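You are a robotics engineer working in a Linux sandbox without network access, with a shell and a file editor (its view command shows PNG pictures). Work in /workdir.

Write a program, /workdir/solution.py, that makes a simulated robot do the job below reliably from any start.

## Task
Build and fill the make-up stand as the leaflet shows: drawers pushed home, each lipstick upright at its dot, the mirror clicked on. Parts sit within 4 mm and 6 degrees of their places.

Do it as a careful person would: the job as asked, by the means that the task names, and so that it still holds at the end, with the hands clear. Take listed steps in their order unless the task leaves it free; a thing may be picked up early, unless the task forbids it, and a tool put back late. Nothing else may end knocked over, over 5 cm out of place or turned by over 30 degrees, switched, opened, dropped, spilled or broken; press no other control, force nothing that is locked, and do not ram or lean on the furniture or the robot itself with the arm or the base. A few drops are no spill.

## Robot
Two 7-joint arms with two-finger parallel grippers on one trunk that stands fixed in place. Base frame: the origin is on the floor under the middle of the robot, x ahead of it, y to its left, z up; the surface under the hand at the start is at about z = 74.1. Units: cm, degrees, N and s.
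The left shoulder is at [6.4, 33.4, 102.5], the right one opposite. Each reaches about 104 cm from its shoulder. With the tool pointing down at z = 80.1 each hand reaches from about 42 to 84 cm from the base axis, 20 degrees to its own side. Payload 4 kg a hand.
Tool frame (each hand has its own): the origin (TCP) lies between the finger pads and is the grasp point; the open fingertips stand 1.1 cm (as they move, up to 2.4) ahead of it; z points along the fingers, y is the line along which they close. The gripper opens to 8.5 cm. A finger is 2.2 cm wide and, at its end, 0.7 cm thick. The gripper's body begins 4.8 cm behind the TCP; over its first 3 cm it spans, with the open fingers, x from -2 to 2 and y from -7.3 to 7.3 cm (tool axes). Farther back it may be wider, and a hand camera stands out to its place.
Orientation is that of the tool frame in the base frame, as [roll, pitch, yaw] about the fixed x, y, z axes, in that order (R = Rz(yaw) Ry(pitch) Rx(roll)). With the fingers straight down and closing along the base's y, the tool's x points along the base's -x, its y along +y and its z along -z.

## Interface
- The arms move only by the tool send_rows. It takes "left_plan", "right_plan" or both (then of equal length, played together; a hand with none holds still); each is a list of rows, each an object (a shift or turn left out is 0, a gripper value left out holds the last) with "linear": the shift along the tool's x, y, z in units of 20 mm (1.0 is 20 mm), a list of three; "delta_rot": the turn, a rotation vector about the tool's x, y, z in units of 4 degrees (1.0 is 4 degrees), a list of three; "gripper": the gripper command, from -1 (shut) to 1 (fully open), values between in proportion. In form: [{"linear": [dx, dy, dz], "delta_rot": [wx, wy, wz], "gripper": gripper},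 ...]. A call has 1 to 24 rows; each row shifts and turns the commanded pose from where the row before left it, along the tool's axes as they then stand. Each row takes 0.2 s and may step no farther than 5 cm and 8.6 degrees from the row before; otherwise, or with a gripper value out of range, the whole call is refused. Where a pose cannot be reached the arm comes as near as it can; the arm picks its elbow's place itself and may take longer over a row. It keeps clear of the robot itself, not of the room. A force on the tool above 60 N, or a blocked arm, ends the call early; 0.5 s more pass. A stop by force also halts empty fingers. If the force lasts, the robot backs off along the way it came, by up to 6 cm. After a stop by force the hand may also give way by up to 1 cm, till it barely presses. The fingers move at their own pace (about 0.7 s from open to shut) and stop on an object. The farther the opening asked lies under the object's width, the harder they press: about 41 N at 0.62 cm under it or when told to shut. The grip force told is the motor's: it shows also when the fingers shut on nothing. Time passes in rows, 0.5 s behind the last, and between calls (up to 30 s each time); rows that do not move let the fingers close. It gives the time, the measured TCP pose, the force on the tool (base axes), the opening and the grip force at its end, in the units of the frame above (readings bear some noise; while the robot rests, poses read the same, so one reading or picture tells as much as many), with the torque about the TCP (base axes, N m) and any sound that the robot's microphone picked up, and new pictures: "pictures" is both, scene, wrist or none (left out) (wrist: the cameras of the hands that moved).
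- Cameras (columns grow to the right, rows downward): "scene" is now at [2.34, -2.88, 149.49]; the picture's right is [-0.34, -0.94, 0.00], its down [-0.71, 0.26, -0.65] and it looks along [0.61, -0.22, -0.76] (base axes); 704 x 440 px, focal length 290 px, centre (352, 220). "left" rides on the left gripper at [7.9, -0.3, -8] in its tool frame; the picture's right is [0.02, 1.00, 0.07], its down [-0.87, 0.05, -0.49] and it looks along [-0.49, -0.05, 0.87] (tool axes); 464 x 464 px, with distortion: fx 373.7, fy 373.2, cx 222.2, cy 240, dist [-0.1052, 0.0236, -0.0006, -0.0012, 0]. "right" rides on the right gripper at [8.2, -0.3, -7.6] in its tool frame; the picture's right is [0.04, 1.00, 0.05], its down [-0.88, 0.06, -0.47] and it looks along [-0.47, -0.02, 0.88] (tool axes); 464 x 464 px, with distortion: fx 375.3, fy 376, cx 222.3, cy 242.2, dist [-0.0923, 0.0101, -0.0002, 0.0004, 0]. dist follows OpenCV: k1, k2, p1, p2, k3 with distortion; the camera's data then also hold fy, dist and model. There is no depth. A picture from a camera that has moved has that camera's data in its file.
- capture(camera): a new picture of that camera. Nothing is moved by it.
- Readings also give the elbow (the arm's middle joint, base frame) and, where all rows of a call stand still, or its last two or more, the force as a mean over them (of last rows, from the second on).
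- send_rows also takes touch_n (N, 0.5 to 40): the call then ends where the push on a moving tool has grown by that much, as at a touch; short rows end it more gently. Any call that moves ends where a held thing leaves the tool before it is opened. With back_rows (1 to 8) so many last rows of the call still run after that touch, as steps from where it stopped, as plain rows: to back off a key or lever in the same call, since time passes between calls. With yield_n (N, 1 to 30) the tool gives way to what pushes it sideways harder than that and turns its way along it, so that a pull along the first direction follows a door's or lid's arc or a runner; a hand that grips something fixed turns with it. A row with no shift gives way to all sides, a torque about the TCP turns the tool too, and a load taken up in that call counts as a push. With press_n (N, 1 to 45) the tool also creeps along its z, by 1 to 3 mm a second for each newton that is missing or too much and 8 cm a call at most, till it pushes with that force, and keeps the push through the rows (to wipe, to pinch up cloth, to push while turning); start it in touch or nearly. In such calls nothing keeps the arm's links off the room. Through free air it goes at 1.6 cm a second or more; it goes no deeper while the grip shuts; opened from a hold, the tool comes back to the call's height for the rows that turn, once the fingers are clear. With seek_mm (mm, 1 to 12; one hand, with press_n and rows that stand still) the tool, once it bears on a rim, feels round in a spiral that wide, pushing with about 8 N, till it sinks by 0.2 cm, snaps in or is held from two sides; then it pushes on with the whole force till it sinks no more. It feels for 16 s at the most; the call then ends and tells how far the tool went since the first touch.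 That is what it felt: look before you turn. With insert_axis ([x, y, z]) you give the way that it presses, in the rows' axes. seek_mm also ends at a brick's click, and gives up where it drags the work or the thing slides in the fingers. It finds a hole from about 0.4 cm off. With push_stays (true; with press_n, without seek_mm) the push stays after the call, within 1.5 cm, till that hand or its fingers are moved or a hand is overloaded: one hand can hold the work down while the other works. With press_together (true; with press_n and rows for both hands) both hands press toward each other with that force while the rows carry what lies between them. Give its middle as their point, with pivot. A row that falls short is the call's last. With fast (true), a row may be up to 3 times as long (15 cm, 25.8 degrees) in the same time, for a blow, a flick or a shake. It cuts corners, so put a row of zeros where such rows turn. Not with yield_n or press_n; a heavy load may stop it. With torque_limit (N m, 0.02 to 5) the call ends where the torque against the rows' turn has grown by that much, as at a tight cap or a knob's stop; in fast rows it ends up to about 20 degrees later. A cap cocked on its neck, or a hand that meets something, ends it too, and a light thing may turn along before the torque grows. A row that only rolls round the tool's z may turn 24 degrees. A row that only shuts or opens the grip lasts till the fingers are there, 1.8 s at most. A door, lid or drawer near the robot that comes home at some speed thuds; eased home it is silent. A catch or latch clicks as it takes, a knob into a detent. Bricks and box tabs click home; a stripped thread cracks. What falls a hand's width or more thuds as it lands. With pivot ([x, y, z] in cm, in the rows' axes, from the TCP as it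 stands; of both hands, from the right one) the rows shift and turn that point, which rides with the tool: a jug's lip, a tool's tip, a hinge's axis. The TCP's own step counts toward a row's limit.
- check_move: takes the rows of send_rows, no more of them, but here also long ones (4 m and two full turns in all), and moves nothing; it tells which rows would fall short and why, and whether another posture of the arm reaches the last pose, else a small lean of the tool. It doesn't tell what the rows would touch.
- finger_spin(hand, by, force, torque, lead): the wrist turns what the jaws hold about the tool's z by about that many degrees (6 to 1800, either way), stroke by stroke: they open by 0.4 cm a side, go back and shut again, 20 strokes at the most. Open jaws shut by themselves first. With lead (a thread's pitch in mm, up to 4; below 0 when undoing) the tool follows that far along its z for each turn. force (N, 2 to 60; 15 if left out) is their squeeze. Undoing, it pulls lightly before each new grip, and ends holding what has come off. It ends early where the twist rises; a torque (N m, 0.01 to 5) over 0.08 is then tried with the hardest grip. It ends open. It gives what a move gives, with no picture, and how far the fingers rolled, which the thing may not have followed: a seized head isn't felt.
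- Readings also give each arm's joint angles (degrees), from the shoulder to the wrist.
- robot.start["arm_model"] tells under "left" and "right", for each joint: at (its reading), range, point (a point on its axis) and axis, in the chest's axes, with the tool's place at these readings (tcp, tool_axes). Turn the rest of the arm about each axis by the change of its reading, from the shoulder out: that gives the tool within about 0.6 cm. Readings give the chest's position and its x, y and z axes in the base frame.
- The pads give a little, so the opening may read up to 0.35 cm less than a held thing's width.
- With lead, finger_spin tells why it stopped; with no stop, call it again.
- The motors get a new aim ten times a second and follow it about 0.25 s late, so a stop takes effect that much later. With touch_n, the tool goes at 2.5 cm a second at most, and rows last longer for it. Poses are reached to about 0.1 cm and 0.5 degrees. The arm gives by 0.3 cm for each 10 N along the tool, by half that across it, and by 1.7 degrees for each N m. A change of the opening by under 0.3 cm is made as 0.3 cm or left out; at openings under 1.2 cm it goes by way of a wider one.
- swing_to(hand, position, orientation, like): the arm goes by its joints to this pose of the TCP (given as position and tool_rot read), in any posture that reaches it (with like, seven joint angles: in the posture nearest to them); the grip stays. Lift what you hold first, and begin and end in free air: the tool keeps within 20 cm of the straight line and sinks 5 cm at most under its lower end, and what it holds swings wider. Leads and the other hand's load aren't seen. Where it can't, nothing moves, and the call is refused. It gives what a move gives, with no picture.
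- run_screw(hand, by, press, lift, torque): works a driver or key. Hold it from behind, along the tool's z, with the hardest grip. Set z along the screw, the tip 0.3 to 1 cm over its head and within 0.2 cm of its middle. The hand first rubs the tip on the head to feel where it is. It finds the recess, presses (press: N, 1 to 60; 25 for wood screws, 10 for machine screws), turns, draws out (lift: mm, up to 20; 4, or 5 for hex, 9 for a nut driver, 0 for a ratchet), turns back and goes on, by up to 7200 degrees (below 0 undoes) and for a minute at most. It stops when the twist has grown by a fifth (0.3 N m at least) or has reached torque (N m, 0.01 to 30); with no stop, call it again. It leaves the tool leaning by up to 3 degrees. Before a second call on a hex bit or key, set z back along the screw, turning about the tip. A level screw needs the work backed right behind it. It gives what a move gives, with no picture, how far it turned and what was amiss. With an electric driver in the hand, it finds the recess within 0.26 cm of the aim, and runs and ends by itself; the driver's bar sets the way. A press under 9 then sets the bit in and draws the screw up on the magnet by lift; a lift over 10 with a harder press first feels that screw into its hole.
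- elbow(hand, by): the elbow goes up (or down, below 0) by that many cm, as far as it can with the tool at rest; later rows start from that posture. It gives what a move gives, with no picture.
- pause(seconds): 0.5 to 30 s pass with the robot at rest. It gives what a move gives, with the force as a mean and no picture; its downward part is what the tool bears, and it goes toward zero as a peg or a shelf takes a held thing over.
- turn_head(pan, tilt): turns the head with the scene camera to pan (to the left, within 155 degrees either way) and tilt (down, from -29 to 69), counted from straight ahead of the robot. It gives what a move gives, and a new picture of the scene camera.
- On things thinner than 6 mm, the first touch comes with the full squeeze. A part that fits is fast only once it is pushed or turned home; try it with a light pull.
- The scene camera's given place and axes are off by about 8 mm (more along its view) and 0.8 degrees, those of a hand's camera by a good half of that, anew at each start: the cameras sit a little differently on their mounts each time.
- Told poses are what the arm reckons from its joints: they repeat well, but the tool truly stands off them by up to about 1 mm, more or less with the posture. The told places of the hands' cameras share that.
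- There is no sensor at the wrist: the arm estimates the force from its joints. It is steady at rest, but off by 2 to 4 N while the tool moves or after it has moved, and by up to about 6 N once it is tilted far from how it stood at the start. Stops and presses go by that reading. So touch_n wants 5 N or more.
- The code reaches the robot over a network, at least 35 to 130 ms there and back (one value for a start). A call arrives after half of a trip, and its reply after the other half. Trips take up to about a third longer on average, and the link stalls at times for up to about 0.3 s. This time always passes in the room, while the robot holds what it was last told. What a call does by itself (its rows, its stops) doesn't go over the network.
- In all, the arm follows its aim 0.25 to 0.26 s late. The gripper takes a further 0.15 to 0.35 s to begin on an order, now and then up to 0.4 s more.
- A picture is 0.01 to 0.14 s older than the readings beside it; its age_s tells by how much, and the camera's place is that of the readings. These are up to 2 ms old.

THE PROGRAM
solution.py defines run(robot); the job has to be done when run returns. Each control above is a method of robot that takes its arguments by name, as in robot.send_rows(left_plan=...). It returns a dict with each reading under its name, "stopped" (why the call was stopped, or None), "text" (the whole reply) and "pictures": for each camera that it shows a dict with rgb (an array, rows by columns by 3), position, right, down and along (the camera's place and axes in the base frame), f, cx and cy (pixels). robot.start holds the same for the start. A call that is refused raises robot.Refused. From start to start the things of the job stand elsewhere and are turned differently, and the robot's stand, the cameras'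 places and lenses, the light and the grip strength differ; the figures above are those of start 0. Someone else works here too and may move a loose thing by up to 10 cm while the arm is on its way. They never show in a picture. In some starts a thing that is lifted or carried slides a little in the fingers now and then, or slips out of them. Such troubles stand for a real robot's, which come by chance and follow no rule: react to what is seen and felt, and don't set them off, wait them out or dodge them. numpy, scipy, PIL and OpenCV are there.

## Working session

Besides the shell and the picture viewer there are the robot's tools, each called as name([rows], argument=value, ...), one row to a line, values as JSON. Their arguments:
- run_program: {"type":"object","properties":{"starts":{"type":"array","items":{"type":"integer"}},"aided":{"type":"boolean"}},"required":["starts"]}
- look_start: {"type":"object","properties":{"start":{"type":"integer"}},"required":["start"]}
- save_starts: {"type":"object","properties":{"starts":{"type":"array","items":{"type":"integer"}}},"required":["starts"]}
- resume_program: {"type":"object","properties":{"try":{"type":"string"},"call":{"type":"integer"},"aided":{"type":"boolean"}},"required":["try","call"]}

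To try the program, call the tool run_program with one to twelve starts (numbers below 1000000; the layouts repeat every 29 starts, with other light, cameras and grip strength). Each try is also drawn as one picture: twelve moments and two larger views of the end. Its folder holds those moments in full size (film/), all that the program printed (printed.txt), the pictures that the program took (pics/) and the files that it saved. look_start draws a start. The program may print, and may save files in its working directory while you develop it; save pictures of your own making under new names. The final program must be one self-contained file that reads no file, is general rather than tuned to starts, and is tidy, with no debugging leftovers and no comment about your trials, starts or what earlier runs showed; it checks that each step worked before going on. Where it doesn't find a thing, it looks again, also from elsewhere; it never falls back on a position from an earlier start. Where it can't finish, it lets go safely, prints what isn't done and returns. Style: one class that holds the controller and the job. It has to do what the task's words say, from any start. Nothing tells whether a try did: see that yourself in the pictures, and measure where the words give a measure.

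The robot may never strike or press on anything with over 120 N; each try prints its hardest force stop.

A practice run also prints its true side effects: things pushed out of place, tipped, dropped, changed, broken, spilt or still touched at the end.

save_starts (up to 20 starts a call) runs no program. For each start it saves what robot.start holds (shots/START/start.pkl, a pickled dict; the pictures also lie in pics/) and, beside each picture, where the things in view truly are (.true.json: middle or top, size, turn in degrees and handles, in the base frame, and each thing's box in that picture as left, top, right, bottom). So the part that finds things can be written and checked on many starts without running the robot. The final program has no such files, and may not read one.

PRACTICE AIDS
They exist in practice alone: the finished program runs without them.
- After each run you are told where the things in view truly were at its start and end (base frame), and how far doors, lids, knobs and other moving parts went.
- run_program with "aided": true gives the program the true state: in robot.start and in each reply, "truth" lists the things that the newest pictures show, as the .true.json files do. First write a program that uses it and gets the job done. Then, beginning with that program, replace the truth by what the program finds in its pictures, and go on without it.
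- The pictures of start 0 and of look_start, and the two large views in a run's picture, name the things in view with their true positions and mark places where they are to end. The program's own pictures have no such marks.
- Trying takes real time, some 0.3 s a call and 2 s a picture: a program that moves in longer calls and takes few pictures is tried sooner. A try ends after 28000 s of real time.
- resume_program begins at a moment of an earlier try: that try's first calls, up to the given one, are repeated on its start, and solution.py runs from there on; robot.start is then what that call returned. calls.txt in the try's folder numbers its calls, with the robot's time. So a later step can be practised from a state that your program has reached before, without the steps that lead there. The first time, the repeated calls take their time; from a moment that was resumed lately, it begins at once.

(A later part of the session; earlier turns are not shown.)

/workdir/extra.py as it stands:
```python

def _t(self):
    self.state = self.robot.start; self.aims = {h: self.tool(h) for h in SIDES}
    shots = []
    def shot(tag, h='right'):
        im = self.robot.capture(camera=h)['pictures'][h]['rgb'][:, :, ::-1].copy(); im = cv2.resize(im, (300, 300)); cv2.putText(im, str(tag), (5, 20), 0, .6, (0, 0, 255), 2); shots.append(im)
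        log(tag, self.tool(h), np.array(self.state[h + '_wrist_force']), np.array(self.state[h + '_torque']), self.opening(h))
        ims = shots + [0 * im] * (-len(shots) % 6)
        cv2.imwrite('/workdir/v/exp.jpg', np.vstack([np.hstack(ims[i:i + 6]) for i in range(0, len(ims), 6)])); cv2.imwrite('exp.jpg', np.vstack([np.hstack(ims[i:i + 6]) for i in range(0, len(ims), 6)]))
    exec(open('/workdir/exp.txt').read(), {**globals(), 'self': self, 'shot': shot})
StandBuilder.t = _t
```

```bash
cd /workdir && cat src/j_put.py src/k_room.py
```

```text
    # ------------------------------------------------------------ taking and putting

    def approach(self, part, hold):
        """Brings a hand before a part and takes a close look; tells whether the part lies about as the hold supposes."""
        hand, before = hold.hand, part.pose
        goal, upward = self.where(part) @ hold.turned @ hold.grip.frame, abs(self.where(part)[2, :3])
        self.set_opening(hand, hold.opening)
        self.travel(hand, goal @ shift(z=-STAND_OFF), [goal, shift(z=8) @ goal])
        spread = np.r_[.25, .25, .25, 2, 2, 2] if part.hand else np.r_[.2 - .16 * upward, .3 + 2 * upward]
        views = [self.picture(hand)]
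        if part.name == 'post' and not part.hand and upward[2] > .9:  # from afar, it doesn't show how it is turned
            self.best_guess(views, part, [before @ turn(Z, wrapped(angle, 90)) for angle in range(0, 90, 9)], spread)
        elif not part.sunk and not excluding([part], self.loose()):  # shifted along its own edges, it looks much the same
            shifts = [before @ pose(axis * way) for axis in np.eye(3)[upward < .1] for way in np.arange(-10.5, 11)]
            self.best_guess(views, part, [before] + shifts, spread)
        if self.measure(views, [part], [spread])[0] < SURE - .1 * (self.kinds[part.name].symmetry > 2):
            part.pose = before
            raise RuntimeError(f'the {part.name} is not where it was')
        distance, angle = apart(before, part.pose)
        return distance < .8 and angle < 8

    def grasp(self, part, hold):
        """Closes a hand on the part that it has approached."""
        hand, frame = hold.hand, hold.grip.frame
        part.pose = part.pose @ hold.turned
        goal = self.where(part) @ frame
        lead = self.steer(hand, goal @ shift(z=-4.2), 2 * Z, (hold.opening - hold.grip.width) / 7)
        if self.move(hand, goal @ lead, touch_n=9) and apart(self.tool(hand), goal)[0] > .5:
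            self.move(hand, goal @ shift(z=-STAND_OFF))
            raise RuntimeError(f'the fingers met something on their way to the {part.name}')
        self.set_opening(hand, 0)
        if abs(self.opening(hand) + .1 - hold.grip.width) > .35 or self.opening(hand) < .06:
            self.let_go(hand, hold.opening)
            raise RuntimeError(f'the fingers did not close on the {part.name}')
        sliding = difference(frame, inverse(self.where(part)) @ self.tool(hand)) * [1, 0, 1, 0, 1, 0]
        part.pose, part.hand, part.grip = inverse(nudged(frame, sliding)), hand, hold.grip

    def lift(self, part):
        """Lifts a grasped part; in a hole it is twisted to and fro on its way up, so that its holder doesn't come along."""
        start, foot = self.aims[part.hand], pose(self.where(part)[:3, 3])
        twists = [foot @ shift(z=rise) @ turn(Z, 4 * np.sin(21 * rise)) @ inverse(foot) @ start
                  for rise in np.arange(0, 1.15 * part.sunk + .01, .05)]
        self.play({part.hand: twists + straight([twists[-1], shift(z=part.sunk + 3) @ start], .8)})
        part.sunk = 0.
        self.check_held(part)

    def fetch(self, plan):
        """Gets a part into the hand that is to put it down."""
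        part, hand = plan.part, plan.take.hand
        if not part.hand:
            self.grasp(part, plan.take)
            self.lift(part)
        if part.hand != plan.put.hand:
            self.travel(hand, plan.meeting.offered @ inverse(part.pose))
            self.measure(self.both_views(hand, part), [part], [self.in_hand_spread(part)])
            self.approach(part, plan.meeting)
            self.grasp(part, plan.meeting)
            self.let_go(hand, plan.take.grip.width + 1.2)
            self.park(hand)
            self.check_held(part)

    def check_held(self, part):
        if self.opening(part.hand) < .06:
            raise RuntimeError(f'the {part.name} has slipped out of the fingers')

    def let_go(self, hand, opening):
        self.set_opening(hand, opening)
        for part in self.held(hand):
            part.pose, part.hand = self.where(part), None
        self.move(hand, self.aims[hand] @ shift(z=-STAND_OFF), step=1.2)

    def steer(self, hand, goal, tip, tolerance=.05):
        """Moves to a pose and takes out the arm's lag until a point on the tool is in place; returns the aim's lead."""
        lead = pose()
        for _ in range(4):
            self.move(hand, goal @ lead, step=.7)
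            miss = difference(self.tool(hand), goal)
            if norm((apply(goal, tip) - apply(self.tool(hand), tip)) * [1, 1, .5]) < tolerance and norm(miss[3:]) < 7 * tolerance:
                break
            lead = nudged(lead, .7 * miss)
        return lead

    def lower(self, part, end, depth, force=14):
        """Lowers a held part into a seat of that depth; returns how far it stops short."""
        hand, goal = part.hand, end @ inverse(part.pose)
        lead = self.steer(hand, shift(z=depth + .3) @ goal, part.pose[:3, 3])
        self.move(hand, shift(z=-.06) @ goal @ lead, step=.22, touch_n=force)
        return self.where(part)[2, 3] - end[2, 3]

    def in_hand_spread(self, part, doubt=1):
        """How far a part may have slid and turned between the pads."""
        closing = part.grip.closing
        return np.r_[.06 + .35 * doubt * (1 - closing), .6 + 3 * doubt * closing]

    def sight(self, part, doubt):
        """Measures a held part against the stand, and the mirror also against its post; tells whether it was made out."""
        self.check_held(part)
        items, spreads, before = [part], [self.in_hand_spread(part, doubt)], part.pose
        if part.name == 'mirror':
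            items, spreads = items + [part.place.host.part], spreads + [[.08, .08, .05, 1, 1, 1.5]]
        seen = self.measure_at_stand(self.both_views(part.hand, part, (99, 99, 3.5)), items, spreads, doubt)[0] > SURE
        part.pose = part.pose if seen else before
        return seen

    def insert(self, part, put):
        """Lowers a held part into its seat in the stand."""
        hand, depth = part.hand, self.kinds[part.name].depth * self.scale
        goal = seat_of(part.place) @ put.turned @ inverse(part.pose)
        hover = pose((depth + 1.8) * Z + .9 * (part.name == 'back panel') * self.base.pose[:3, 1])
        self.travel(hand, hover @ goal, [goal, goal @ shift(z=-STAND_OFF)])
        for doubt in (1, 2, 3, 2):
            if self.sight(part, doubt):
                end = seat_of(part.place) @ put.turned
                if self.lower(part, end, depth) > .3:
                    self.play({hand: [self.aims[hand]] * 2}, press_n=12, seek_mm=4, insert_axis=(-goal[2, :3]).tolist())
                self.check_held(part)
                short = self.where(part)[2, 3] - end[2, 3]
                log('short', part.name, short)  #D
                if short < .3 and (depth > TAB * self.scale or not self.sight(part, 1) or self.seated(part)):
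                    return
                self.move(hand, shift(z=depth + 1.8 - short) @ self.aims[hand], step=.8)
                self.aims[hand] = self.tool(hand)
        raise RuntimeError(f'the {part.name} does not go in')

    def clicked(self):
        return 'snap' in self.heard or 'click' in self.heard

    def click_on(self, mirror):
        """Presses the held mirror straight down on its pin, harder and harder, until it is heard to click."""
        hand, start, pressed = mirror.hand, self.tool(mirror.hand), np.zeros(3)
        while not self.clicked() and self.state[hand + '_wrist_force'][2] < 45 and pressed[2] > -7:
            step = (start - self.tool(hand))[:3, 3] * [1, 1, 0] - .35 * Z
            self.move(hand, pose(step) @ self.aims[hand], step=.2)
            pressed += step
        log('press', difference(seat_of(mirror.place), self.where(mirror)), self.state[hand + '_wrist_force'], self.heard)  #D
        sunk = start[2, 3] - self.tool(hand)[2, 3]
        self.move(hand, pose((3 * (not self.clicked()) - sunk) * Z - pressed) @ self.aims[hand], step=.4)
        if not self.clicked():
            raise RuntimeError('the mirror does not click')

    def slide_in(self, drawer, put):
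        """Rests the rear of a held drawer on the base and leads it into its bay, one corner after the other, and on as far
        as the hand has room."""
        hand, last, rear = drawer.hand, RELEASES[put.place], shift(y=drawer.shape.high[1])

        def tool_at(out, aside=0., yaw=0., rise=0.):
            slant = rear @ turn(Z, yaw) @ turn(X, -.8) @ inverse(rear)
            return seat_of(drawer.place) @ shift(aside, -out * self.scale, rise) @ slant @ inverse(drawer.pose)

        self.travel(hand, tool_at(DRAWN_OUT, rise=.6), [tool_at(last)])
        for doubt, side in ((1, 1), (2, -1), (3, 1), (2, -1)):
            if not self.sight(drawer, doubt):
                continue
            self.move(hand, tool_at(ON_LEDGE, rise=.5), step=.5, touch_n=7)
            lead = self.steer(hand, tool_at(ON_LEDGE), (drawer.pose @ rear)[:3, 3], .1)
            entry = (AT_MOUTH + .8, -.3, 5), (AT_MOUTH, -.3, 5), (AT_MOUTH, .3, 5), (AT_MOUTH - .5, .3, 0), (AT_MOUTH - 1, 0, 0)
            self.move(hand, *[tool_at(out, side * aside, side * yaw) @ lead for out, aside, yaw in entry], step=.25, touch_n=15)
            with contextlib.suppress(RuntimeError):
                if self.sight(drawer, 3) and self.misplacement(drawer)[1] > (.4 - AT_MOUTH) * self.scale:
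                    self.move(hand, tool_at(last) @ lead, step=.5, touch_n=10)
                    log('slid', difference(seat_of(drawer.place), self.where(drawer)))  #D
                    if self.misplacement(drawer)[1] > -RELEASES[-1] - .7:
                        return
            log('CAUGHT', difference(seat_of(drawer.place), self.where(drawer)))  #D
            self.move(hand, tool_at(ON_LEDGE) @ lead, tool_at(DRAWN_OUT, rise=.6), step=.5, touch_n=15)
        raise RuntimeError('the drawer does not go in')

    def plan_push(self, drawer):
        """The hand and the pose of its shut fingers, in the drawer's frame, with which to push on the knob."""
        points, options = self.obstacles([drawer]), []
        ends = np.array([seat_of(drawer.place), drawer.pose @ shift(y=-1.5), drawer.pose @ shift(0, -1.5, 4)])
        for push in self.pushes:
            free = self.clearance(hand_shape(0.), ends @ push.frame, points, 1.5)
            options += [(2 * self.strain(hand, ends @ push.frame).max() + push.cost + 2.5 / free, hand, push.frame)
                        for hand in SIDES if free > .25]
        cost, hand, frame = min(options, key=lambda option: option[0], default=(np.inf, None, None))
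        if cost == np.inf:
            raise RuntimeError('no hand reaches the knob')
        return hand, frame

    def push_home(self, drawer):
        """Pushes on a drawer's knob with shut fingers until the drawer meets the back panel."""
        def poise(*later):
            self.set_opening(hand, 0)
            self.travel(hand, drawer.pose @ shift(0, -1.5, 4) @ frame, later)

        hand, frame = self.plan_push(drawer)
        poise(seat_of(drawer.place) @ frame)
        self.look_over(drawer, hand)
        poise()
        if not self.move(hand, drawer.pose @ shift(y=-1.2) @ frame, touch_n=9):
            home = seat_of(drawer.place)
            self.move(hand, home @ shift(y=.12) @ frame, step=.35, touch_n=7)
            drawer.pose = home @ shift(y=min(difference(home, self.tool(hand) @ inverse(frame))[1], 0))
            self.move(hand, drawer.pose @ shift(y=-1.5) @ frame, step=.7)
        self.move(hand, shift(z=6) @ self.aims[hand])
        self.look_over(drawer, hand)
        if not self.seated(drawer):
            raise RuntimeError('the drawer is not home')

    def look_over(self, part, hand):
        """Measures a part that has been let go in the stand."""
        views = self.both_views(hand, part, (99, -5 if part.name == 'drawer' else 99, 99))
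        if self.measure_at_stand(views, [part], [IN_STAND])[0] < SURE:
            raise RuntimeError(f'the {part.name} is not in its place')
        log('PLACED', part.name, self.misplacement(part))  #D

    def misplacement(self, part):
        """The step from where a part's middle belongs to where it is."""
        seat, middle = seat_of(part.place), pose(part.shape.centre)
        nearest = min(self.where(part) @ self.kinds[part.name].turns, key=lambda frame: apart(frame, seat)[1])
        return self.spread(part, difference(seat @ middle, nearest @ middle))

    def seated(self, part):
        step = self.misplacement(part)
        return norm(np.r_[step[:2], max(step[2], 0)]) < .36 and step[2] > -.6 and norm(step[3:]) < 5

    # ------------------------------------------------------------ making room

    def floor_plan(self):
        """Points that cover, seen from above, the holders and each loose thing."""
        clouds = [(None, self.holders)] + [(item, apply(item.pose, item.shape.skin)) for item in self.loose()]
        return [(item, np.unique(np.round(points[:, :2] / .8) * .8, axis=0)) for item, points in clouds if len(points)]

    def in_the_way(self, floor_plan, frames, area, margin):
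        """The things that come within the margin of an area of the stand, with the stand at any of the frames."""
        return [item for item, points in floor_plan if frames and plan_gaps(frames, points, area * self.scale).min() < margin]

    def reach_rating(self):
        """Returns a function that rates a pose of the stand by how hard the remaining work is to do there."""
        jobs = []  # for each, its choices: the tool's pose on the base at the end and on the way in, and each hand's cost to fetch
        for place in self.open_places():
            kind, parts, end, way_in = self.kinds[place.name], self.loose(place.name), place.on_base, shift(z=4)
            built = np.vstack([self.base.shape.skin] + [apply(other.on_base, self.kinds[other.name].shape.skin)
                                                        for other in excluding(self.places, [place]) if other.step <= place.step])
            if place.name == 'drawer':
                tools = [end @ push.frame for push in self.pushes if gap_to(hand_shape(0.), end @ push.frame, built, 1) > .4]
                jobs.append([(tool, shift(y=-6) @ tool, [0, 0]) for tool in tools])
                end, way_in = end @ shift(y=-RELEASES[-1]), shift(y=RELEASES[-1] - DRAWN_OUT)
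            typical = {(tuple(grip.closing), round(grip.lean / 20), grip.flip): grip
                       for grip in sorted(kind.grips, key=lambda grip: -grip.cost - abs(grip.lean) / 100) if grip.cost < 8}
            jobs.append([])
            for grip in typical.values():
                take = [min([hold.cost for hold in self.holds(parts[0], hand, [parts[len(jobs) % len(parts)].pose], grip)],
                            default=100) for hand in SIDES]
                jobs[-1] += [(tool, way_in @ tool, take) for tool in end @ kind.turns[::max(kind.symmetry // 8, 1)] @ grip.frame
                             if gap_to(hand_shape(round(grip.width + .5, 1)), tool, built, 1) > .15]
        ends, entries, takes = map(np.array, zip(*sum(jobs, [])))
        firsts = np.cumsum([0] + [len(job) for job in jobs[:-1]])

        def rating(frame):
            puts = np.array([self.hold_costs(hand, frame @ np.vstack([ends, entries])).reshape(2, -1).max(0) for hand in SIDES]).T
            puts += puts ** 2 / 8
            direct = np.minimum.reduceat(takes + puts, firsts)
            passed = np.minimum.reduceat(takes, firsts) + np.minimum.reduceat(puts, firsts)[:, ::-1] + 2 * HANDOVER
            return np.minimum(np.minimum(direct, passed).min(1), 300).sum() / 2

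        log('jobs', [len(job) for job in jobs])  #D
        return rating

    def plan_stand(self):
        """The way along which to slide the base to where both hands reach it well and the drawers have room in front."""
        start, floor_plan, rating = levelled(self.base.pose, self.height), self.floor_plan(), self.reach_rating()
        corners = np.array([(x, y, 0) for x in FOOTPRINT[0] for y in FOOTPRINT[1]]) * self.scale * .95
        staying = [(item, points) for item, points in floor_plan if not item or item.name not in ('upright', 'back panel', 'deck')]
        tall = np.vstack([points for item, points in staying if item and item.shape.high[2] > 7.5])
        options = []
        for x, y, angle in itertools.product(range(-30, 13, 3), range(-21, 22, 3), range(-165, 166, 15)):
            count, end = int(np.ceil(np.hypot(x, y) / 2 + abs(angle) / 8)), shift(x, y) @ start @ turn(Z, angle)
            if count and not self.margins[cells_of(apply(end, corners))].all():
                continue
            in_front = self.in_the_way(staying, [end], FORECOURT, 1.3)
            if not all(map(self.movable, in_front)):
                continue
            way = [shift(x * t, y * t) @ start @ turn(Z, angle * t) for t in np.linspace(0, 1, count + 1)]
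            blockers = self.in_the_way(floor_plan, way[1:], FOOTPRINT, 1.3)
            handles = (way @ self.stand[-1].place.seat)[1:, :2, 3]
            if all(map(self.movable, blockers)) and (norm(handles[:, None] - tall, axis=2) > 7.5).all():
                crowding = max(7 - plan_gaps([end], tall, FORECOURT * self.scale).min(), 0) ** 2
                clearing = 12 * len(set(map(id, in_front + blockers))) + 15 * sum(item.name == 'drawer' for item in blockers)
                options.append((clearing + 20 * (count > 0) + .7 * count + crowding, way))
        best = np.inf, [start]
        for effort, way in sorted(options, key=lambda option: option[0])[:1200]:
            if effort + 30 < best[0]:
                best = min(best, (effort + rating(way[-1]), way), key=lambda option: option[0])
        log('stand', len(options), 'stay', rating(start), 'best', best[0], rating(best[1][-1]), start, best[1][-1])  #D
        return best[1]

    def movable(self, item):
        return bool(item) and item.name.endswith(('lipstick', 'drawer')) and not item.stays

    def free_spots(self, item, stance, angles):
        """Poses of a thing on the free table, out of the stand's way and off its forecourt, and their costs."""
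        others = KDTree(np.vstack([points for other, points in self.floor_plan() if other is not item]))
        outline, way = np.unique(np.round(apply(stance, item.shape.skin) * [1, 1, 0]), axis=0), self.way or [self.base.pose]
        here, options = levelled(self.where(item), self.height), []
        for x, y, angle in itertools.product(range(40, 96, 2), range(-60, 61, 2), angles):
            spot = pose((x, y, self.height), here[:3, :3]) @ turn(Z, angle)
            points = apply(spot, outline)[:, :2]
            inland = self.margins[cells_of(points)].min()
            if inland > 1.5 and others.query((x, y))[0] > 2.5:
                gap = min(others.query(points)[0].min(), plan_gaps(way, points, FOOTPRINT * self.scale).min(),
                          plan_gaps(way[-1:], points, FORECOURT * self.scale).min() + 3 * bool(item.hand))
                stretch = min(norm((spot[:3, 3] - shoulder(hand))[:2]) for hand in SIDES if item.hand != OTHER[hand])
                if gap > 1.8:
                    options.append((spot @ stance, 30 / min(gap, 6) + .15 * apart(here, spot)[0] + .02 * abs(angle)
                                    + .6 * max(10 - inland, 0) + .5 * max(abs(stretch - 52) - 12, 0)))
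        if not options:
            raise RuntimeError(f'there is no room for the {item.name}')
        return zip(*sorted(options, key=lambda option: option[1])[:150:1 + min(len(options) // 50, 2)])

    def plan_aside(self, item):
        """A plan to stand a thing on a free spot; if there is none, the thing stays for good."""
        item.stays = True
        spots, costs = self.free_spots(item, pose(), (0, -45, 45, 90) if item.name == 'drawer' else (0,))
        plan = self.plan_carry(item, spots, lambda hold: costs[hold.place])
        if not plan:
            raise RuntimeError(f'no hand can put the {item.name} aside')
        log('ASIDE', item.name, plan.put.pose)  #D
        item.place, item.stays = None, False
        return plan

    def set_down(self, item, put):
        hand = item.hand
        self.travel(hand, shift(z=3) @ put.pose @ inverse(item.pose))
        self.check_held(item)
        self.measure(self.both_views(hand, item), [item], [self.in_hand_spread(item)])
        self.lower(item, shift(z=-.6) @ put.pose, .9, 6)
        if not self.state['stopped']:
            raise RuntimeError(f'there is no table under the {item.name}')
        self.let_go(hand, put.opening)
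        item.pose, item.sunk = put.pose, 0.

    def plan_drag(self):
        """The hold on an upright by which the base can be slid farthest along its way, or None."""
        points, best = self.obstacles(self.stand), None
        frames = np.array(self.way) @ inverse(self.base.pose)
        for upright, hand, grip in itertools.product(self.stand[1:], SIDES, self.kinds['upright'].grips):
            for hold in self.holds(upright, hand, [upright.pose], grip) if grip.point[2] == DEEP_GRIP and abs(grip.lean) < 45 else ():
                tools = frames @ hold.pose @ grip.frame
                costs, rolls = self.hold_costs(hand, tools), np.unwrap(posture(hand, tools)[:, 6], period=360)
                free = [self.clearance(hand_shape(3.), [tool], points, 1) > .5 for tool in tools]
                hold.count = np.argmin(np.r_[(costs < 14) & (abs(rolls) < 180) & free, False])
                hold.cost += 10 * (len(frames) - hold.count) + costs[:hold.count].max(initial=0)
                if hold.count > 1 and (not best or hold.cost < best.cost):
                    best, hold.opening, hold.part = hold, 3., upright
        return best

    def drag(self, hold):
        """Slides the base by an upright that sits in it, as far along its way as one grip goes.
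        If the upright comes out of its slot, it stays in the hand to be put in again."""
        log('DRAG', hold.hand, hold.grip.lean, hold.count, len(self.way))  #D
        part, hand, way = hold.part, hold.hand, self.way
        self.approach(part, hold)
        self.grasp(part, hold)
        self.take_out(part)
        self.plan, self.way = Record(part=part, take=hold, put=hold, failures=0), None
        tools, start = list(np.array(way[:hold.count]) @ inverse(self.base.pose) @ self.aims[hand]), self.tool(hand)
        if self.arm_gap(hand, tools) < 5:
            self.park(OTHER[hand])
        self.play({hand: [nudged(first, difference(first, second) * t) for first, second in zip(tools, tools[1:])
                          for t in (.25, .5, .75, 1)]}, touch_n=20)
        self.shift_stand(levelled(self.tool(hand) @ inverse(start) @ self.base.pose, self.height) @ inverse(self.base.pose))
        self.measure_at_stand(self.both_views(hand, self.base), [part], [self.in_hand_spread(part)], 3)
        if self.seated(part):
            self.let_go(hand, hold.opening)
            self.put_in(part)
        else:
            self.move(hand, shift(z=3) @ self.aims[hand], step=.8)
        if apart(self.base.pose, way[hold.count - 1])[0] < 1.5:
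            self.way = way[hold.count - 1:]
```

```bash
cd /workdir && cat src/m_job.py src/z_log.py
```

```text
    # ------------------------------------------------------------ the job

    def loose(self, name=None):
        return [item for item in excluding(self.things, self.stand) if name in (None, item.name) and not item.hand]

    def lay_out_places(self):
        """The places of all parts, each with its step in the leaflet and its pose on the part that carries it."""
        def add(step, name, host, *seat):
            seat = pose(np.array(seat) * self.scale)
            self.places.append(Record(step=step, name=name, host=host, seat=seat, on_base=host.on_base @ seat, part=None))
            return self.places[-1]

        base = Record(part=self.base, on_base=pose())
        for x in SLOTS:
            add(2, 'upright', base, x, SLOT_Y, BASE_TOP - TAB)
        add(3, 'back panel', base, 0, GROOVE_Y, BASE_TOP - TAB)
        deck = add(4, 'deck', base, 0, SLOT_Y, BASE_TOP + STOREY)
        for x in BAYS:
            add(5, 'drawer', base, x, DRAWER_Y, BASE_TOP)
        for shade, x in zip(SHADES, HOLES):
            add(6, shade + ' lipstick', deck, x, HOLE_Y, HOLE_FLOOR)
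        for name, xs in CUPS.items():
            for x in xs:
                add(7, name, deck, x, CUP_Y, DECK_TOP)
        add(9, 'mirror', add(8, 'post', deck, 0, CUP_Y, DECK_TOP), 0, 0, POST_TOP)

    def open_places(self):
        return [place for place in self.places if not place.part]

    def plan_delivery(self, places):
        """The cheapest plan to fill one of the places, or None."""
        best = None
        for planner, place in itertools.product((self.plan_carry, self.plan_handover), places):
            for part in self.loose(place.name):
                ends, extra = [seat_of(place)], lambda hold: 0.
                if place.name == 'drawer':
                    ends, entry = [ends[0] @ shift(y=-out * self.scale) for out in RELEASES], ends[0] @ shift(0, -DRAWN_OUT * self.scale, .15)
                    points = self.obstacles(self.stand + [part])
                    if self.clearance(part.shape, [entry @ shift(0, y, z) for y, z in ((0, 0), (3, 0), (0, 4))], points, 1) < .6:
                        continue

                    def extra(hold):
                        cost = 2 * hold.place + self.strain(hold.hand, (entry @ hold.grip.frame)[None])[0]
                        return cost + self.fit_hand(part, entry, hold.grip, points)[0] if cost < np.inf else cost

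                limit = best.cost if best else np.inf
                plan = planner(part, ends, extra, limit) if planner == self.plan_carry or limit > HANDOVER + 8 else None
                if plan:
                    best, part.place = plan, place
        return best

    def plan_step(self):
        """A plan to fill one of the places that come next in the leaflet, or else to make room for that."""
        step = min(place.step for place in self.open_places())
        places = [place for place in self.open_places() if place.step == step]
        plan = self.plan_delivery(places)
        if plan:
            log_plan(plan, plan.part, 'CHOSEN')  #D
            return plan
        floor_plan = [(item, points) for item, points in self.floor_plan() if self.movable(item)]
        wanted = KDTree(np.vstack([points for item, points in self.floor_plan() if item and item.name == places[0].name]))
        blockers = self.in_the_way(floor_plan, [self.base.pose] * (places[0].name == 'drawer'), FORECOURT, 1.)
        blockers = blockers or [item for item, points in floor_plan if 0 < wanted.query(points)[0].min() < 4]
        if not blockers:
            raise RuntimeError(f'no hand can bring the {places[0].name} to its place')
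        return self.plan_aside(min(blockers, key=lambda item: item.shape.radius))

    def read_dots(self):
        """Gives each hole in the holder to the lipstick whose colour its dot has."""
        deck, places = self.landmark(), [place for place in self.places if place.name.endswith('lipstick')]
        dots = np.array([(x, DOT_Y, HOLDER_TOP) for x in HOLES]) * self.scale
        middles, spreads = np.array([COLOURS[shade] for shade in SHADES]).transpose(1, 0, 2)
        views = self.look_round(apply(deck.pose, dots.mean(0)), 30, 2)
        self.measure_at_stand(views, [], [])
        misfit = np.zeros((len(dots), len(SHADES)))
        for view in views:
            points = apply(deck.pose, dots)
            found = sample(tones(view), project(view, camera_of(view), points))
            misfit += visible(view, points, self.things)[:, None] * norm((found[:, None] - middles) / spreads, axis=2)
        if not misfit.all():
            raise RuntimeError('the dots are not all in sight')
        for place, shade in zip(places, linear_sum_assignment(misfit)[1]):
            place.name = SHADES[shade] + ' lipstick'
        log('DOTS', [place.name[:4] for place in places], np.diag(misfit), (misfit + 99 * np.eye(6)).min(1))  #D
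        self.dots_read = True

    def carry_out(self, plan):
        part, hand = plan.part, plan.put.hand
        self.fetch(plan)
        if not part.place:
            return self.set_down(part, plan.put)
        self.heard = ''
        (self.slide_in if part.name == 'drawer' else self.insert)(part, plan.put)
        if part.name == 'mirror':
            self.click_on(part)
        self.let_go(hand, plan.put.opening)
        if part.name != 'drawer':
            self.look_over(part, hand)
            if not self.seated(part):
                raise RuntimeError(f'the {part.name} does not sit right')
        return self.put_in(part)

    def put_in(self, part):
        self.stand.append(part)
        part.place.part = part

    def open_drawers(self):
        return [part for part in self.stand if part.name == 'drawer' and not self.seated(part)]

    def advance(self):
        """Does the next piece of the work."""
        if not any(map(self.held, SIDES)):
            self.plan = None
            if self.open_drawers():
                return self.push_home(self.open_drawers()[0])
            if self.landmark() is not self.base and not self.dots_read:
                return self.read_dots()
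            self.way = (self.way or self.plan_stand()) if self.stand[-1].name == 'upright' else None
            rest = (self.way or [])[1:]
            blockers = list(filter(self.movable, self.in_the_way(self.floor_plan(), rest, FOOTPRINT, 1.3)))
            hold = rest and not blockers and self.plan_drag()
            if hold:
                return self.drag(hold)
            self.plan = self.plan_aside(blockers[0]) if blockers else self.plan_step()
            if not self.approach(self.plan.part, self.plan.take):
                return None
        elif self.plan.part.place and self.plan.part.name != 'drawer':
            part, put = self.plan.part, self.plan.put
            self.plan.put = self.best_hold(part, self.holds(part, put.hand, [seat_of(part.place)], put.grip), self.obstacles()) or put
        return self.carry_out(self.plan)

    # ------------------------------------------------------------ mishaps

    def still_there(self, item, views):
        """Whether a thing is about where it was, if need be by a closer look; brings its pose up to date."""
        before, upward = item.pose, abs(item.pose[2, :3])
        spread = self.spread(item, np.r_[.25 - .15 * upward, 1 + upward])
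        result = fit(item, views, spread, self.things)
        log('still', item.name, result.support, result.amount, difference(before, item.pose))  #D
        if result.support > SURE + .1 and result.amount > 15:
            return True
        item.pose = before
        views = self.look_round(apply(before, item.shape.centre), 22 + item.shape.radius, 2)
        if self.measure(views, [item], [spread])[0] > SURE:
            return True
        item.pose = before
        return support(sightings(views, [item], self.things))[1] < 15

    def take_out(self, item):
        """Notes that a thing has no place in the stand."""
        self.stand = excluding(self.stand, [item])
        for place in self.places:
            place.part = None if place.part is item else place.part

    def lose(self, item):
        item.pose, item.hand = self.where(item), None
        self.take_out(item)
        self.things = excluding(self.things, [item])
        self.lost.append(item)

    def inspect_stand(self, views):
        """Checks that the stand is where it was, and that each part on top or in front sits in its place."""
        landmark = self.landmark()
        before, parts = landmark.pose, list(itertools.takewhile(lambda part: part is not landmark, self.stand[::-1]))
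        close = self.look_round(before[:3, 3] + 3 * Z, 36, 4)
        views += close
        after = landmark.pose if self.still_there(landmark, close) else None
        if after is None:
            known, self.things = self.things, excluding(self.things, self.stand)
            try:
                after = self.find(landmark.name, views, before[:3, 3], [(shift(z=before[2, 3] - self.height), 0.)], .28).pose
            finally:
                self.things = known
        landmark.pose = before
        self.shift_stand(after @ inverse(before))
        self.measure_at_stand(close, [], [])
        covered = any(deck.pose[2, 3] > self.height + STOREY for deck in self.loose('deck'))
        for part in () if covered else parts:
            if not self.still_there(part, close):
                self.lose(part)
            elif not self.seated(part) and part.name not in ('drawer', 'mirror'):
                log('UNSEATED', part.name, self.misplacement(part))  #D
                self.take_out(part)

    def find_again(self, item, views):
        """Finds a thing that has gone from where it was, be it standing, leaning, lying or fallen into its seat."""
        kind, near = self.kinds[item.name], np.r_[apply(item.pose, item.shape.centre)[:2], self.height + 2]
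        close = self.look_round(near, 32, 3)
        views += close
        if self.awaited(item) and apart(item.pose, seat_of(item.place))[0] < 13:
            outs = range(13 if item.name == 'drawer' else 1)
            self.best_guess(close, item, [seat_of(item.place) @ shift(y=-out) for out in outs], 2 * IN_STAND)
            if self.measure(close, [item], [IN_STAND])[0] > SURE + .05:
                return self.things.append(item)
        stances = [(kind.stance, kind.sunk)] + [(resting(kind.shape, fall), 0.) for fall in kind.falls]
        stances += [(shift(z=BASE_TOP) @ stance, 0.) for stance, _ in stances if abs(stance[2, 2]) < .1]
        found = self.find(item.name, views, near, stances, height_doubt=.4, tilt_doubt=6)
        found.pose[2, 3] += max(self.height - apply(found.pose, kind.shape.corners)[..., 2].min(), 0)
        log('REFOUND', found.name, found.pose)  #D
        log_fit(self, 'refound', views[-3:], [found])  #D

    def awaited(self, item):
        """Whether the place that a thing was last meant for is ready and free."""
        return item.place and item.place.host.part and not item.place.part

    def take_stock(self):
        """Looks at the whole table again after a mishap, and finds what has fallen or has been moved."""
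        for hand in SIDES:
            for item in self.held(hand) if self.opening(hand) < .06 else ():
                self.lose(item)
        for hand in sorted(SIDES, key=lambda side: len(self.held(side))):
            self.park(hand)
        views = self.sweep()
        self.inspect_stand(views)
        for item in self.loose():
            if item.name != 'leaflet' and not self.still_there(item, views):
                self.lose(item)
        while self.lost:
            self.find_again(self.lost[0], views)
            self.lost.pop(0)
        for item in filter(self.awaited, self.loose()):
            in_bay = item.name == 'drawer' and (abs(self.misplacement(item)) < [1, 12.5, 1, 12, 5, 8]).all()
            if in_bay or self.seated(item) and (item.name != 'mirror' or self.clicked()):
                self.put_in(item)
        if self.way and len(self.way) > 1:
            self.way = None
        for item in self.held('left') + self.held('right'):
            if self.plan.failures > 2 or item.place and item.place.step > self.open_places()[0].step:
                self.lay_down(item)

    def lay_down(self, item):
        """Puts a held thing on a free spot of the table, standing or else lying."""
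        for fall in [pose()] + [fall for fall in self.kinds[item.name].falls if abs(fall[2, 2]) < .1]:
            spots, costs = self.free_spots(item, resting(item.shape, fall), range(-180, 180, 30))
            put = self.best_hold(item, self.holds(item, item.hand, spots, item.grip), self.obstacles(),
                                 extra=lambda hold: costs[hold.place])
            if put:
                return self.set_down(item, put)
        raise RuntimeError(f'the {item.name} cannot be put down')

    def withdraw(self, hand):
        """Lets go of what a hand holds, at worst where it first bears on something, and takes the arm out of the way."""
        for item in self.held(hand):
            with contextlib.suppress(*self.troubles):
                self.lay_down(item)
        with contextlib.suppress(*self.troubles):
            if self.held(hand):
                self.move(hand, shift(z=self.height + 3 - self.aims[hand][2, 3]) @ self.aims[hand], step=.5, touch_n=7)
                self.let_go(hand, self.opening(hand) + 2)
            self.park(hand)

    def work(self):
        """Goes on with the job from wherever it stands."""
        if not self.stand:
            self.survey()
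            self.size_grips()
            self.stand = [self.base]
            self.lay_out_places()
        for _ in range(3 * len(self.places)):
            if self.open_places() or self.open_drawers():
                log_point(self, len(self.stand))  #D
                self.advance()
        log_point(self, 'end')  #D
        self.plan = None
        self.inspect_stand([])
        log('FINAL', *[w for part in self.stand[1:] for w in (part.name[:4], round(norm(self.misplacement(part)[:3]), 2), round(norm(self.misplacement(part)[3:])))])  #D
        if self.open_places() or self.open_drawers():
            raise RuntimeError('a part is not in its place')

    def run(self):
        checked, mishaps = False, []  # for each mishap, how many parts were in place
        while not checked and mishaps.count(len(self.stand)) < ATTEMPTS and len(mishaps) < 5 * ATTEMPTS:
            try:
                if mishaps and self.stand:
                    self.take_stock()
                self.work()
                checked = True
            except self.troubles as trouble:
                print(f'Mishap: {trouble}.')
                log('MISHAP', trouble, '>'.join(f.name for f in traceback.extract_tb(trouble.__traceback__)[1:])); log_point(self, 'mishap')  #D
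                mishaps.append(len(self.stand))
                if self.plan:
                    self.plan.take.grip.cost += 4
                    self.plan.failures += 1
        for hand in sorted(SIDES, key=lambda side: -len(self.held(side))):
            self.withdraw(hand)
        undone = [item.name for item in self.open_drawers() + self.open_places()] if self.stand else ['the whole stand']
        undone = undone[:1] + [f'{len(undone) - 1} more'] * (len(undone) > 1)  #D
        print('The stand is built and filled.' if checked else f'Not done: {", ".join(undone) or "the last check"}.')


# ---------------------------------------------------------------- development only
import pickle, time, os, traceback
np.set_printoptions(precision=2, suppress=True, linewidth=200)
LOG = Record(file=None, t0=time.time(), calls=0, shots=0, talk=False)


def log(*words):
    def text(w):
        if isinstance(w, (float, np.floating)): return f'{w:.2f}'
        if isinstance(w, np.ndarray) and w.shape == (4, 4): return text(np.r_[w[:3, 3], Rotation.from_matrix(w[:3, :3]).as_euler('xyz', degrees=True).round(1)])
        if isinstance(w, np.ndarray): return '[' + ' '.join(f'{x:g}' for x in (w.ravel().round(2) + 0.)) + ']'
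        return str(w)
    print(f'{LOG.calls} {time.time() - LOG.t0:.0f}s', *map(text, words), file=LOG.file, flush=True)


def log_play(self, paths, opening, options):
    if LOG.file:
        for h in paths:
            t = self.tool(h)
            log('   .', h[0], len(paths[h]), t[:3, 3], 'err', t[:3, 3] - self.aims[h][:3, 3], apart(t, self.aims[h])[1], 'F', np.array(self.state[h + '_wrist_force']),
                'open', self.opening(h), options or '', (self.state['stopped'] or '').replace('; the commanded pose is now the measured one', '').replace('the force on the tool changed by as much as was asked', 'touch'), *[l for l in self.state['text'].split('\n') if 'sound' in l or 'heard' in l or 'click' in l or 'thud' in l])


def log_survey(self, views):
    if LOG.file:
        pickle.dump({k: v for k, v in self.__dict__.items() if k not in ('robot', 'troubles')}, open('world.pkl', 'wb'))


def log_plan(plan, part, tag='plan'):
    if LOG.file or LOG.talk:
        log(tag, part.name, *([w for h in (plan.take, plan.put) for w in (h.hand, h.grip.point, h.grip.lean, h.cost, h.opening)] + ['meet', plan.meeting and plan.meeting.offered, 'cost', plan.cost] if plan else [None]))


def log_point(self, *words):
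    if LOG.file:
        pickle.dump({k: v for k, v in self.__dict__.items() if k not in ('robot', 'troubles')}, open(f'state_{LOG.calls}.pkl', 'wb')); log('POINT', *words)


def overlay(view, all_seen, k=2):
    im = cv2.resize((255 * (view.rgb[:, :, ::-1] / 255) ** .8).astype(np.uint8), None, fx=k, fy=k, interpolation=cv2.INTER_CUBIC)
    for s in all_seen:
        if s.view is view:
            match(s, 1.)
            for p, o, w in zip(s.pixels, s.offsets, s.strength):
                cv2.circle(im, tuple(np.rint(((p + .5) * k - .5) * 8).astype(int).tolist()), 9, (0, 255, 0) if abs(o) < 1.2 and w > .4 else (0, 0, 255), -1, cv2.LINE_AA, 3)
    return im


def log_fit(self, tag, views, items):
    if LOG.file and views:
        os.makedirs('fits', exist_ok=True)
        seen = sightings(views, items, self.things)
        cv2.imwrite(f'fit_{LOG.calls:04d}_{tag}.jpg', np.hstack([overlay(v, seen) for v in views]), [1, 88])
        light = [Record(**{**v.__dict__, 'smooth': None, 'tones': None, 'rgb': cv2.imencode('.png', v.rgb)[1], 'hands': [(h.hand, 2 * abs(h.shape.points[:, 1]).min()) for h in v.hands]}) for v in views]
        every = self.things + excluding(items, self.things)
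        with open('fits.pkl', 'ab') as f:
            pickle.dump(dict(call=LOG.calls, tag=tag, views=light, scale=self.scale, height=self.height, items=[[t is i for t in every].index(True) for i in items],
                             things=[(t.name, t.pose, t.hand, t.sunk) for t in every]), f)


class Recorder:
    def __init__(self, robot):
        self.robot, self.start, self.Refused = robot, robot.start, robot.Refused
        self.file = open('tape.pkl', 'wb'); self.keep('start', {}, robot.start)

    def keep(self, name, kw, reply):
        reply = dict(reply, pictures={k: dict(p, rgb=cv2.imencode('.png', p['rgb'])[1]) for k, p in (reply.get('pictures') or {}).items()})
        pickle.dump((name, kw, reply), self.file); self.file.flush()

    def __getattr__(self, name):
        def call(**kw):
            reply = getattr(self.robot, name)(**kw); LOG.calls += 1; self.keep(name, kw, reply)
            return reply
        return call
```

```bash
cd /workdir && cat build.py && rm -f resume.txt; python build.py && tail -30 solution.py && python -c "import solution" && df -h /workdir | tail -1 && du -sh runs
```

```text
import glob,sys,re
src=''.join(open(f).read() for f in sorted(glob.glob('/workdir/src/[a-y]_*.py')) if 't_mot' not in f)
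if 'final' in sys.argv:
    src=''.join(l for l in src.splitlines(True) if not l.rstrip().endswith('#D'))+'\n\ndef run(robot):\n    StandBuilder(robot).run()\n'
else:
    entry=(sys.argv[1:] or ['run'])[0]
    src+=open('/workdir/src/z_log.py').read()+(open('/workdir/extra.py').read() if entry!='run' else '')+f'''

def run(robot):
    LOG.file = open('log.txt', 'w'); LOG.t0 = time.time()
    if robot.start.get('time_s', 1) > 0:
        builder = StandBuilder.__new__(StandBuilder); path = open('/workdir/resume.txt').read().strip()
        builder.__dict__.update(pickle.load(open(path, 'rb')), robot=Recorder(robot), troubles=(RuntimeError, LookupError, ValueError, robot.Refused)); log('resumed', path)
        LOG.calls = int(path.split('_')[-1][:-4]) if 'state_' in path else 0
    else:
        builder = StandBuilder(Recorder(robot))
    try:
        builder.{entry}()
    except Exception:
        log(traceback.format_exc()); print(traceback.format_exc()[-120:])
    print('calls', LOG.calls, 'real', round(time.time() - LOG.t0))
'''
open('/workdir/solution.py','w').write(src); compile(src,'solution.py','exec'); print(len(src.splitlines()),'lines')
2261 lines

class Recorder:
    def __init__(self, robot):
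        self.robot, self.start, self.Refused = robot, robot.start, robot.Refused
        self.file = open('tape.pkl', 'wb'); self.keep('start', {}, robot.start)

    def keep(self, name, kw, reply):
        reply = dict(reply, pictures={k: dict(p, rgb=cv2.imencode('.png', p['rgb'])[1]) for k, p in (reply.get('pictures') or {}).items()})
        pickle.dump((name, kw, reply), self.file); self.file.flush()

    def __getattr__(self, name):
        def call(**kw):
            reply = getattr(self.robot, name)(**kw); LOG.calls += 1; self.keep(name, kw, reply)
            return reply
        return call


def run(robot):
    LOG.file = open('log.txt', 'w'); LOG.t0 = time.time()
    if robot.start.get('time_s', 1) > 0:
        builder = StandBuilder.__new__(StandBuilder); path = open('/workdir/resume.txt').read().strip()
        builder.__dict__.update(pickle.load(open(path, 'rb')), robot=Recorder(robot), troubles=(RuntimeError, LookupError, ValueError, robot.Refused)); log('resumed', path)
        LOG.calls = int(path.split('_')[-1][:-4]) if 'state_' in path else 0
    else:
        builder = StandBuilder(Recorder(robot))
    try:
        builder.run()
    except Exception:
        log(traceback.format_exc()); print(traceback.format_exc()[-120:])
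    print('calls', LOG.calls, 'real', round(time.time() - LOG.t0))
/dev/vda        252G  8.1G   74G  10% /
5.8G	runs
```

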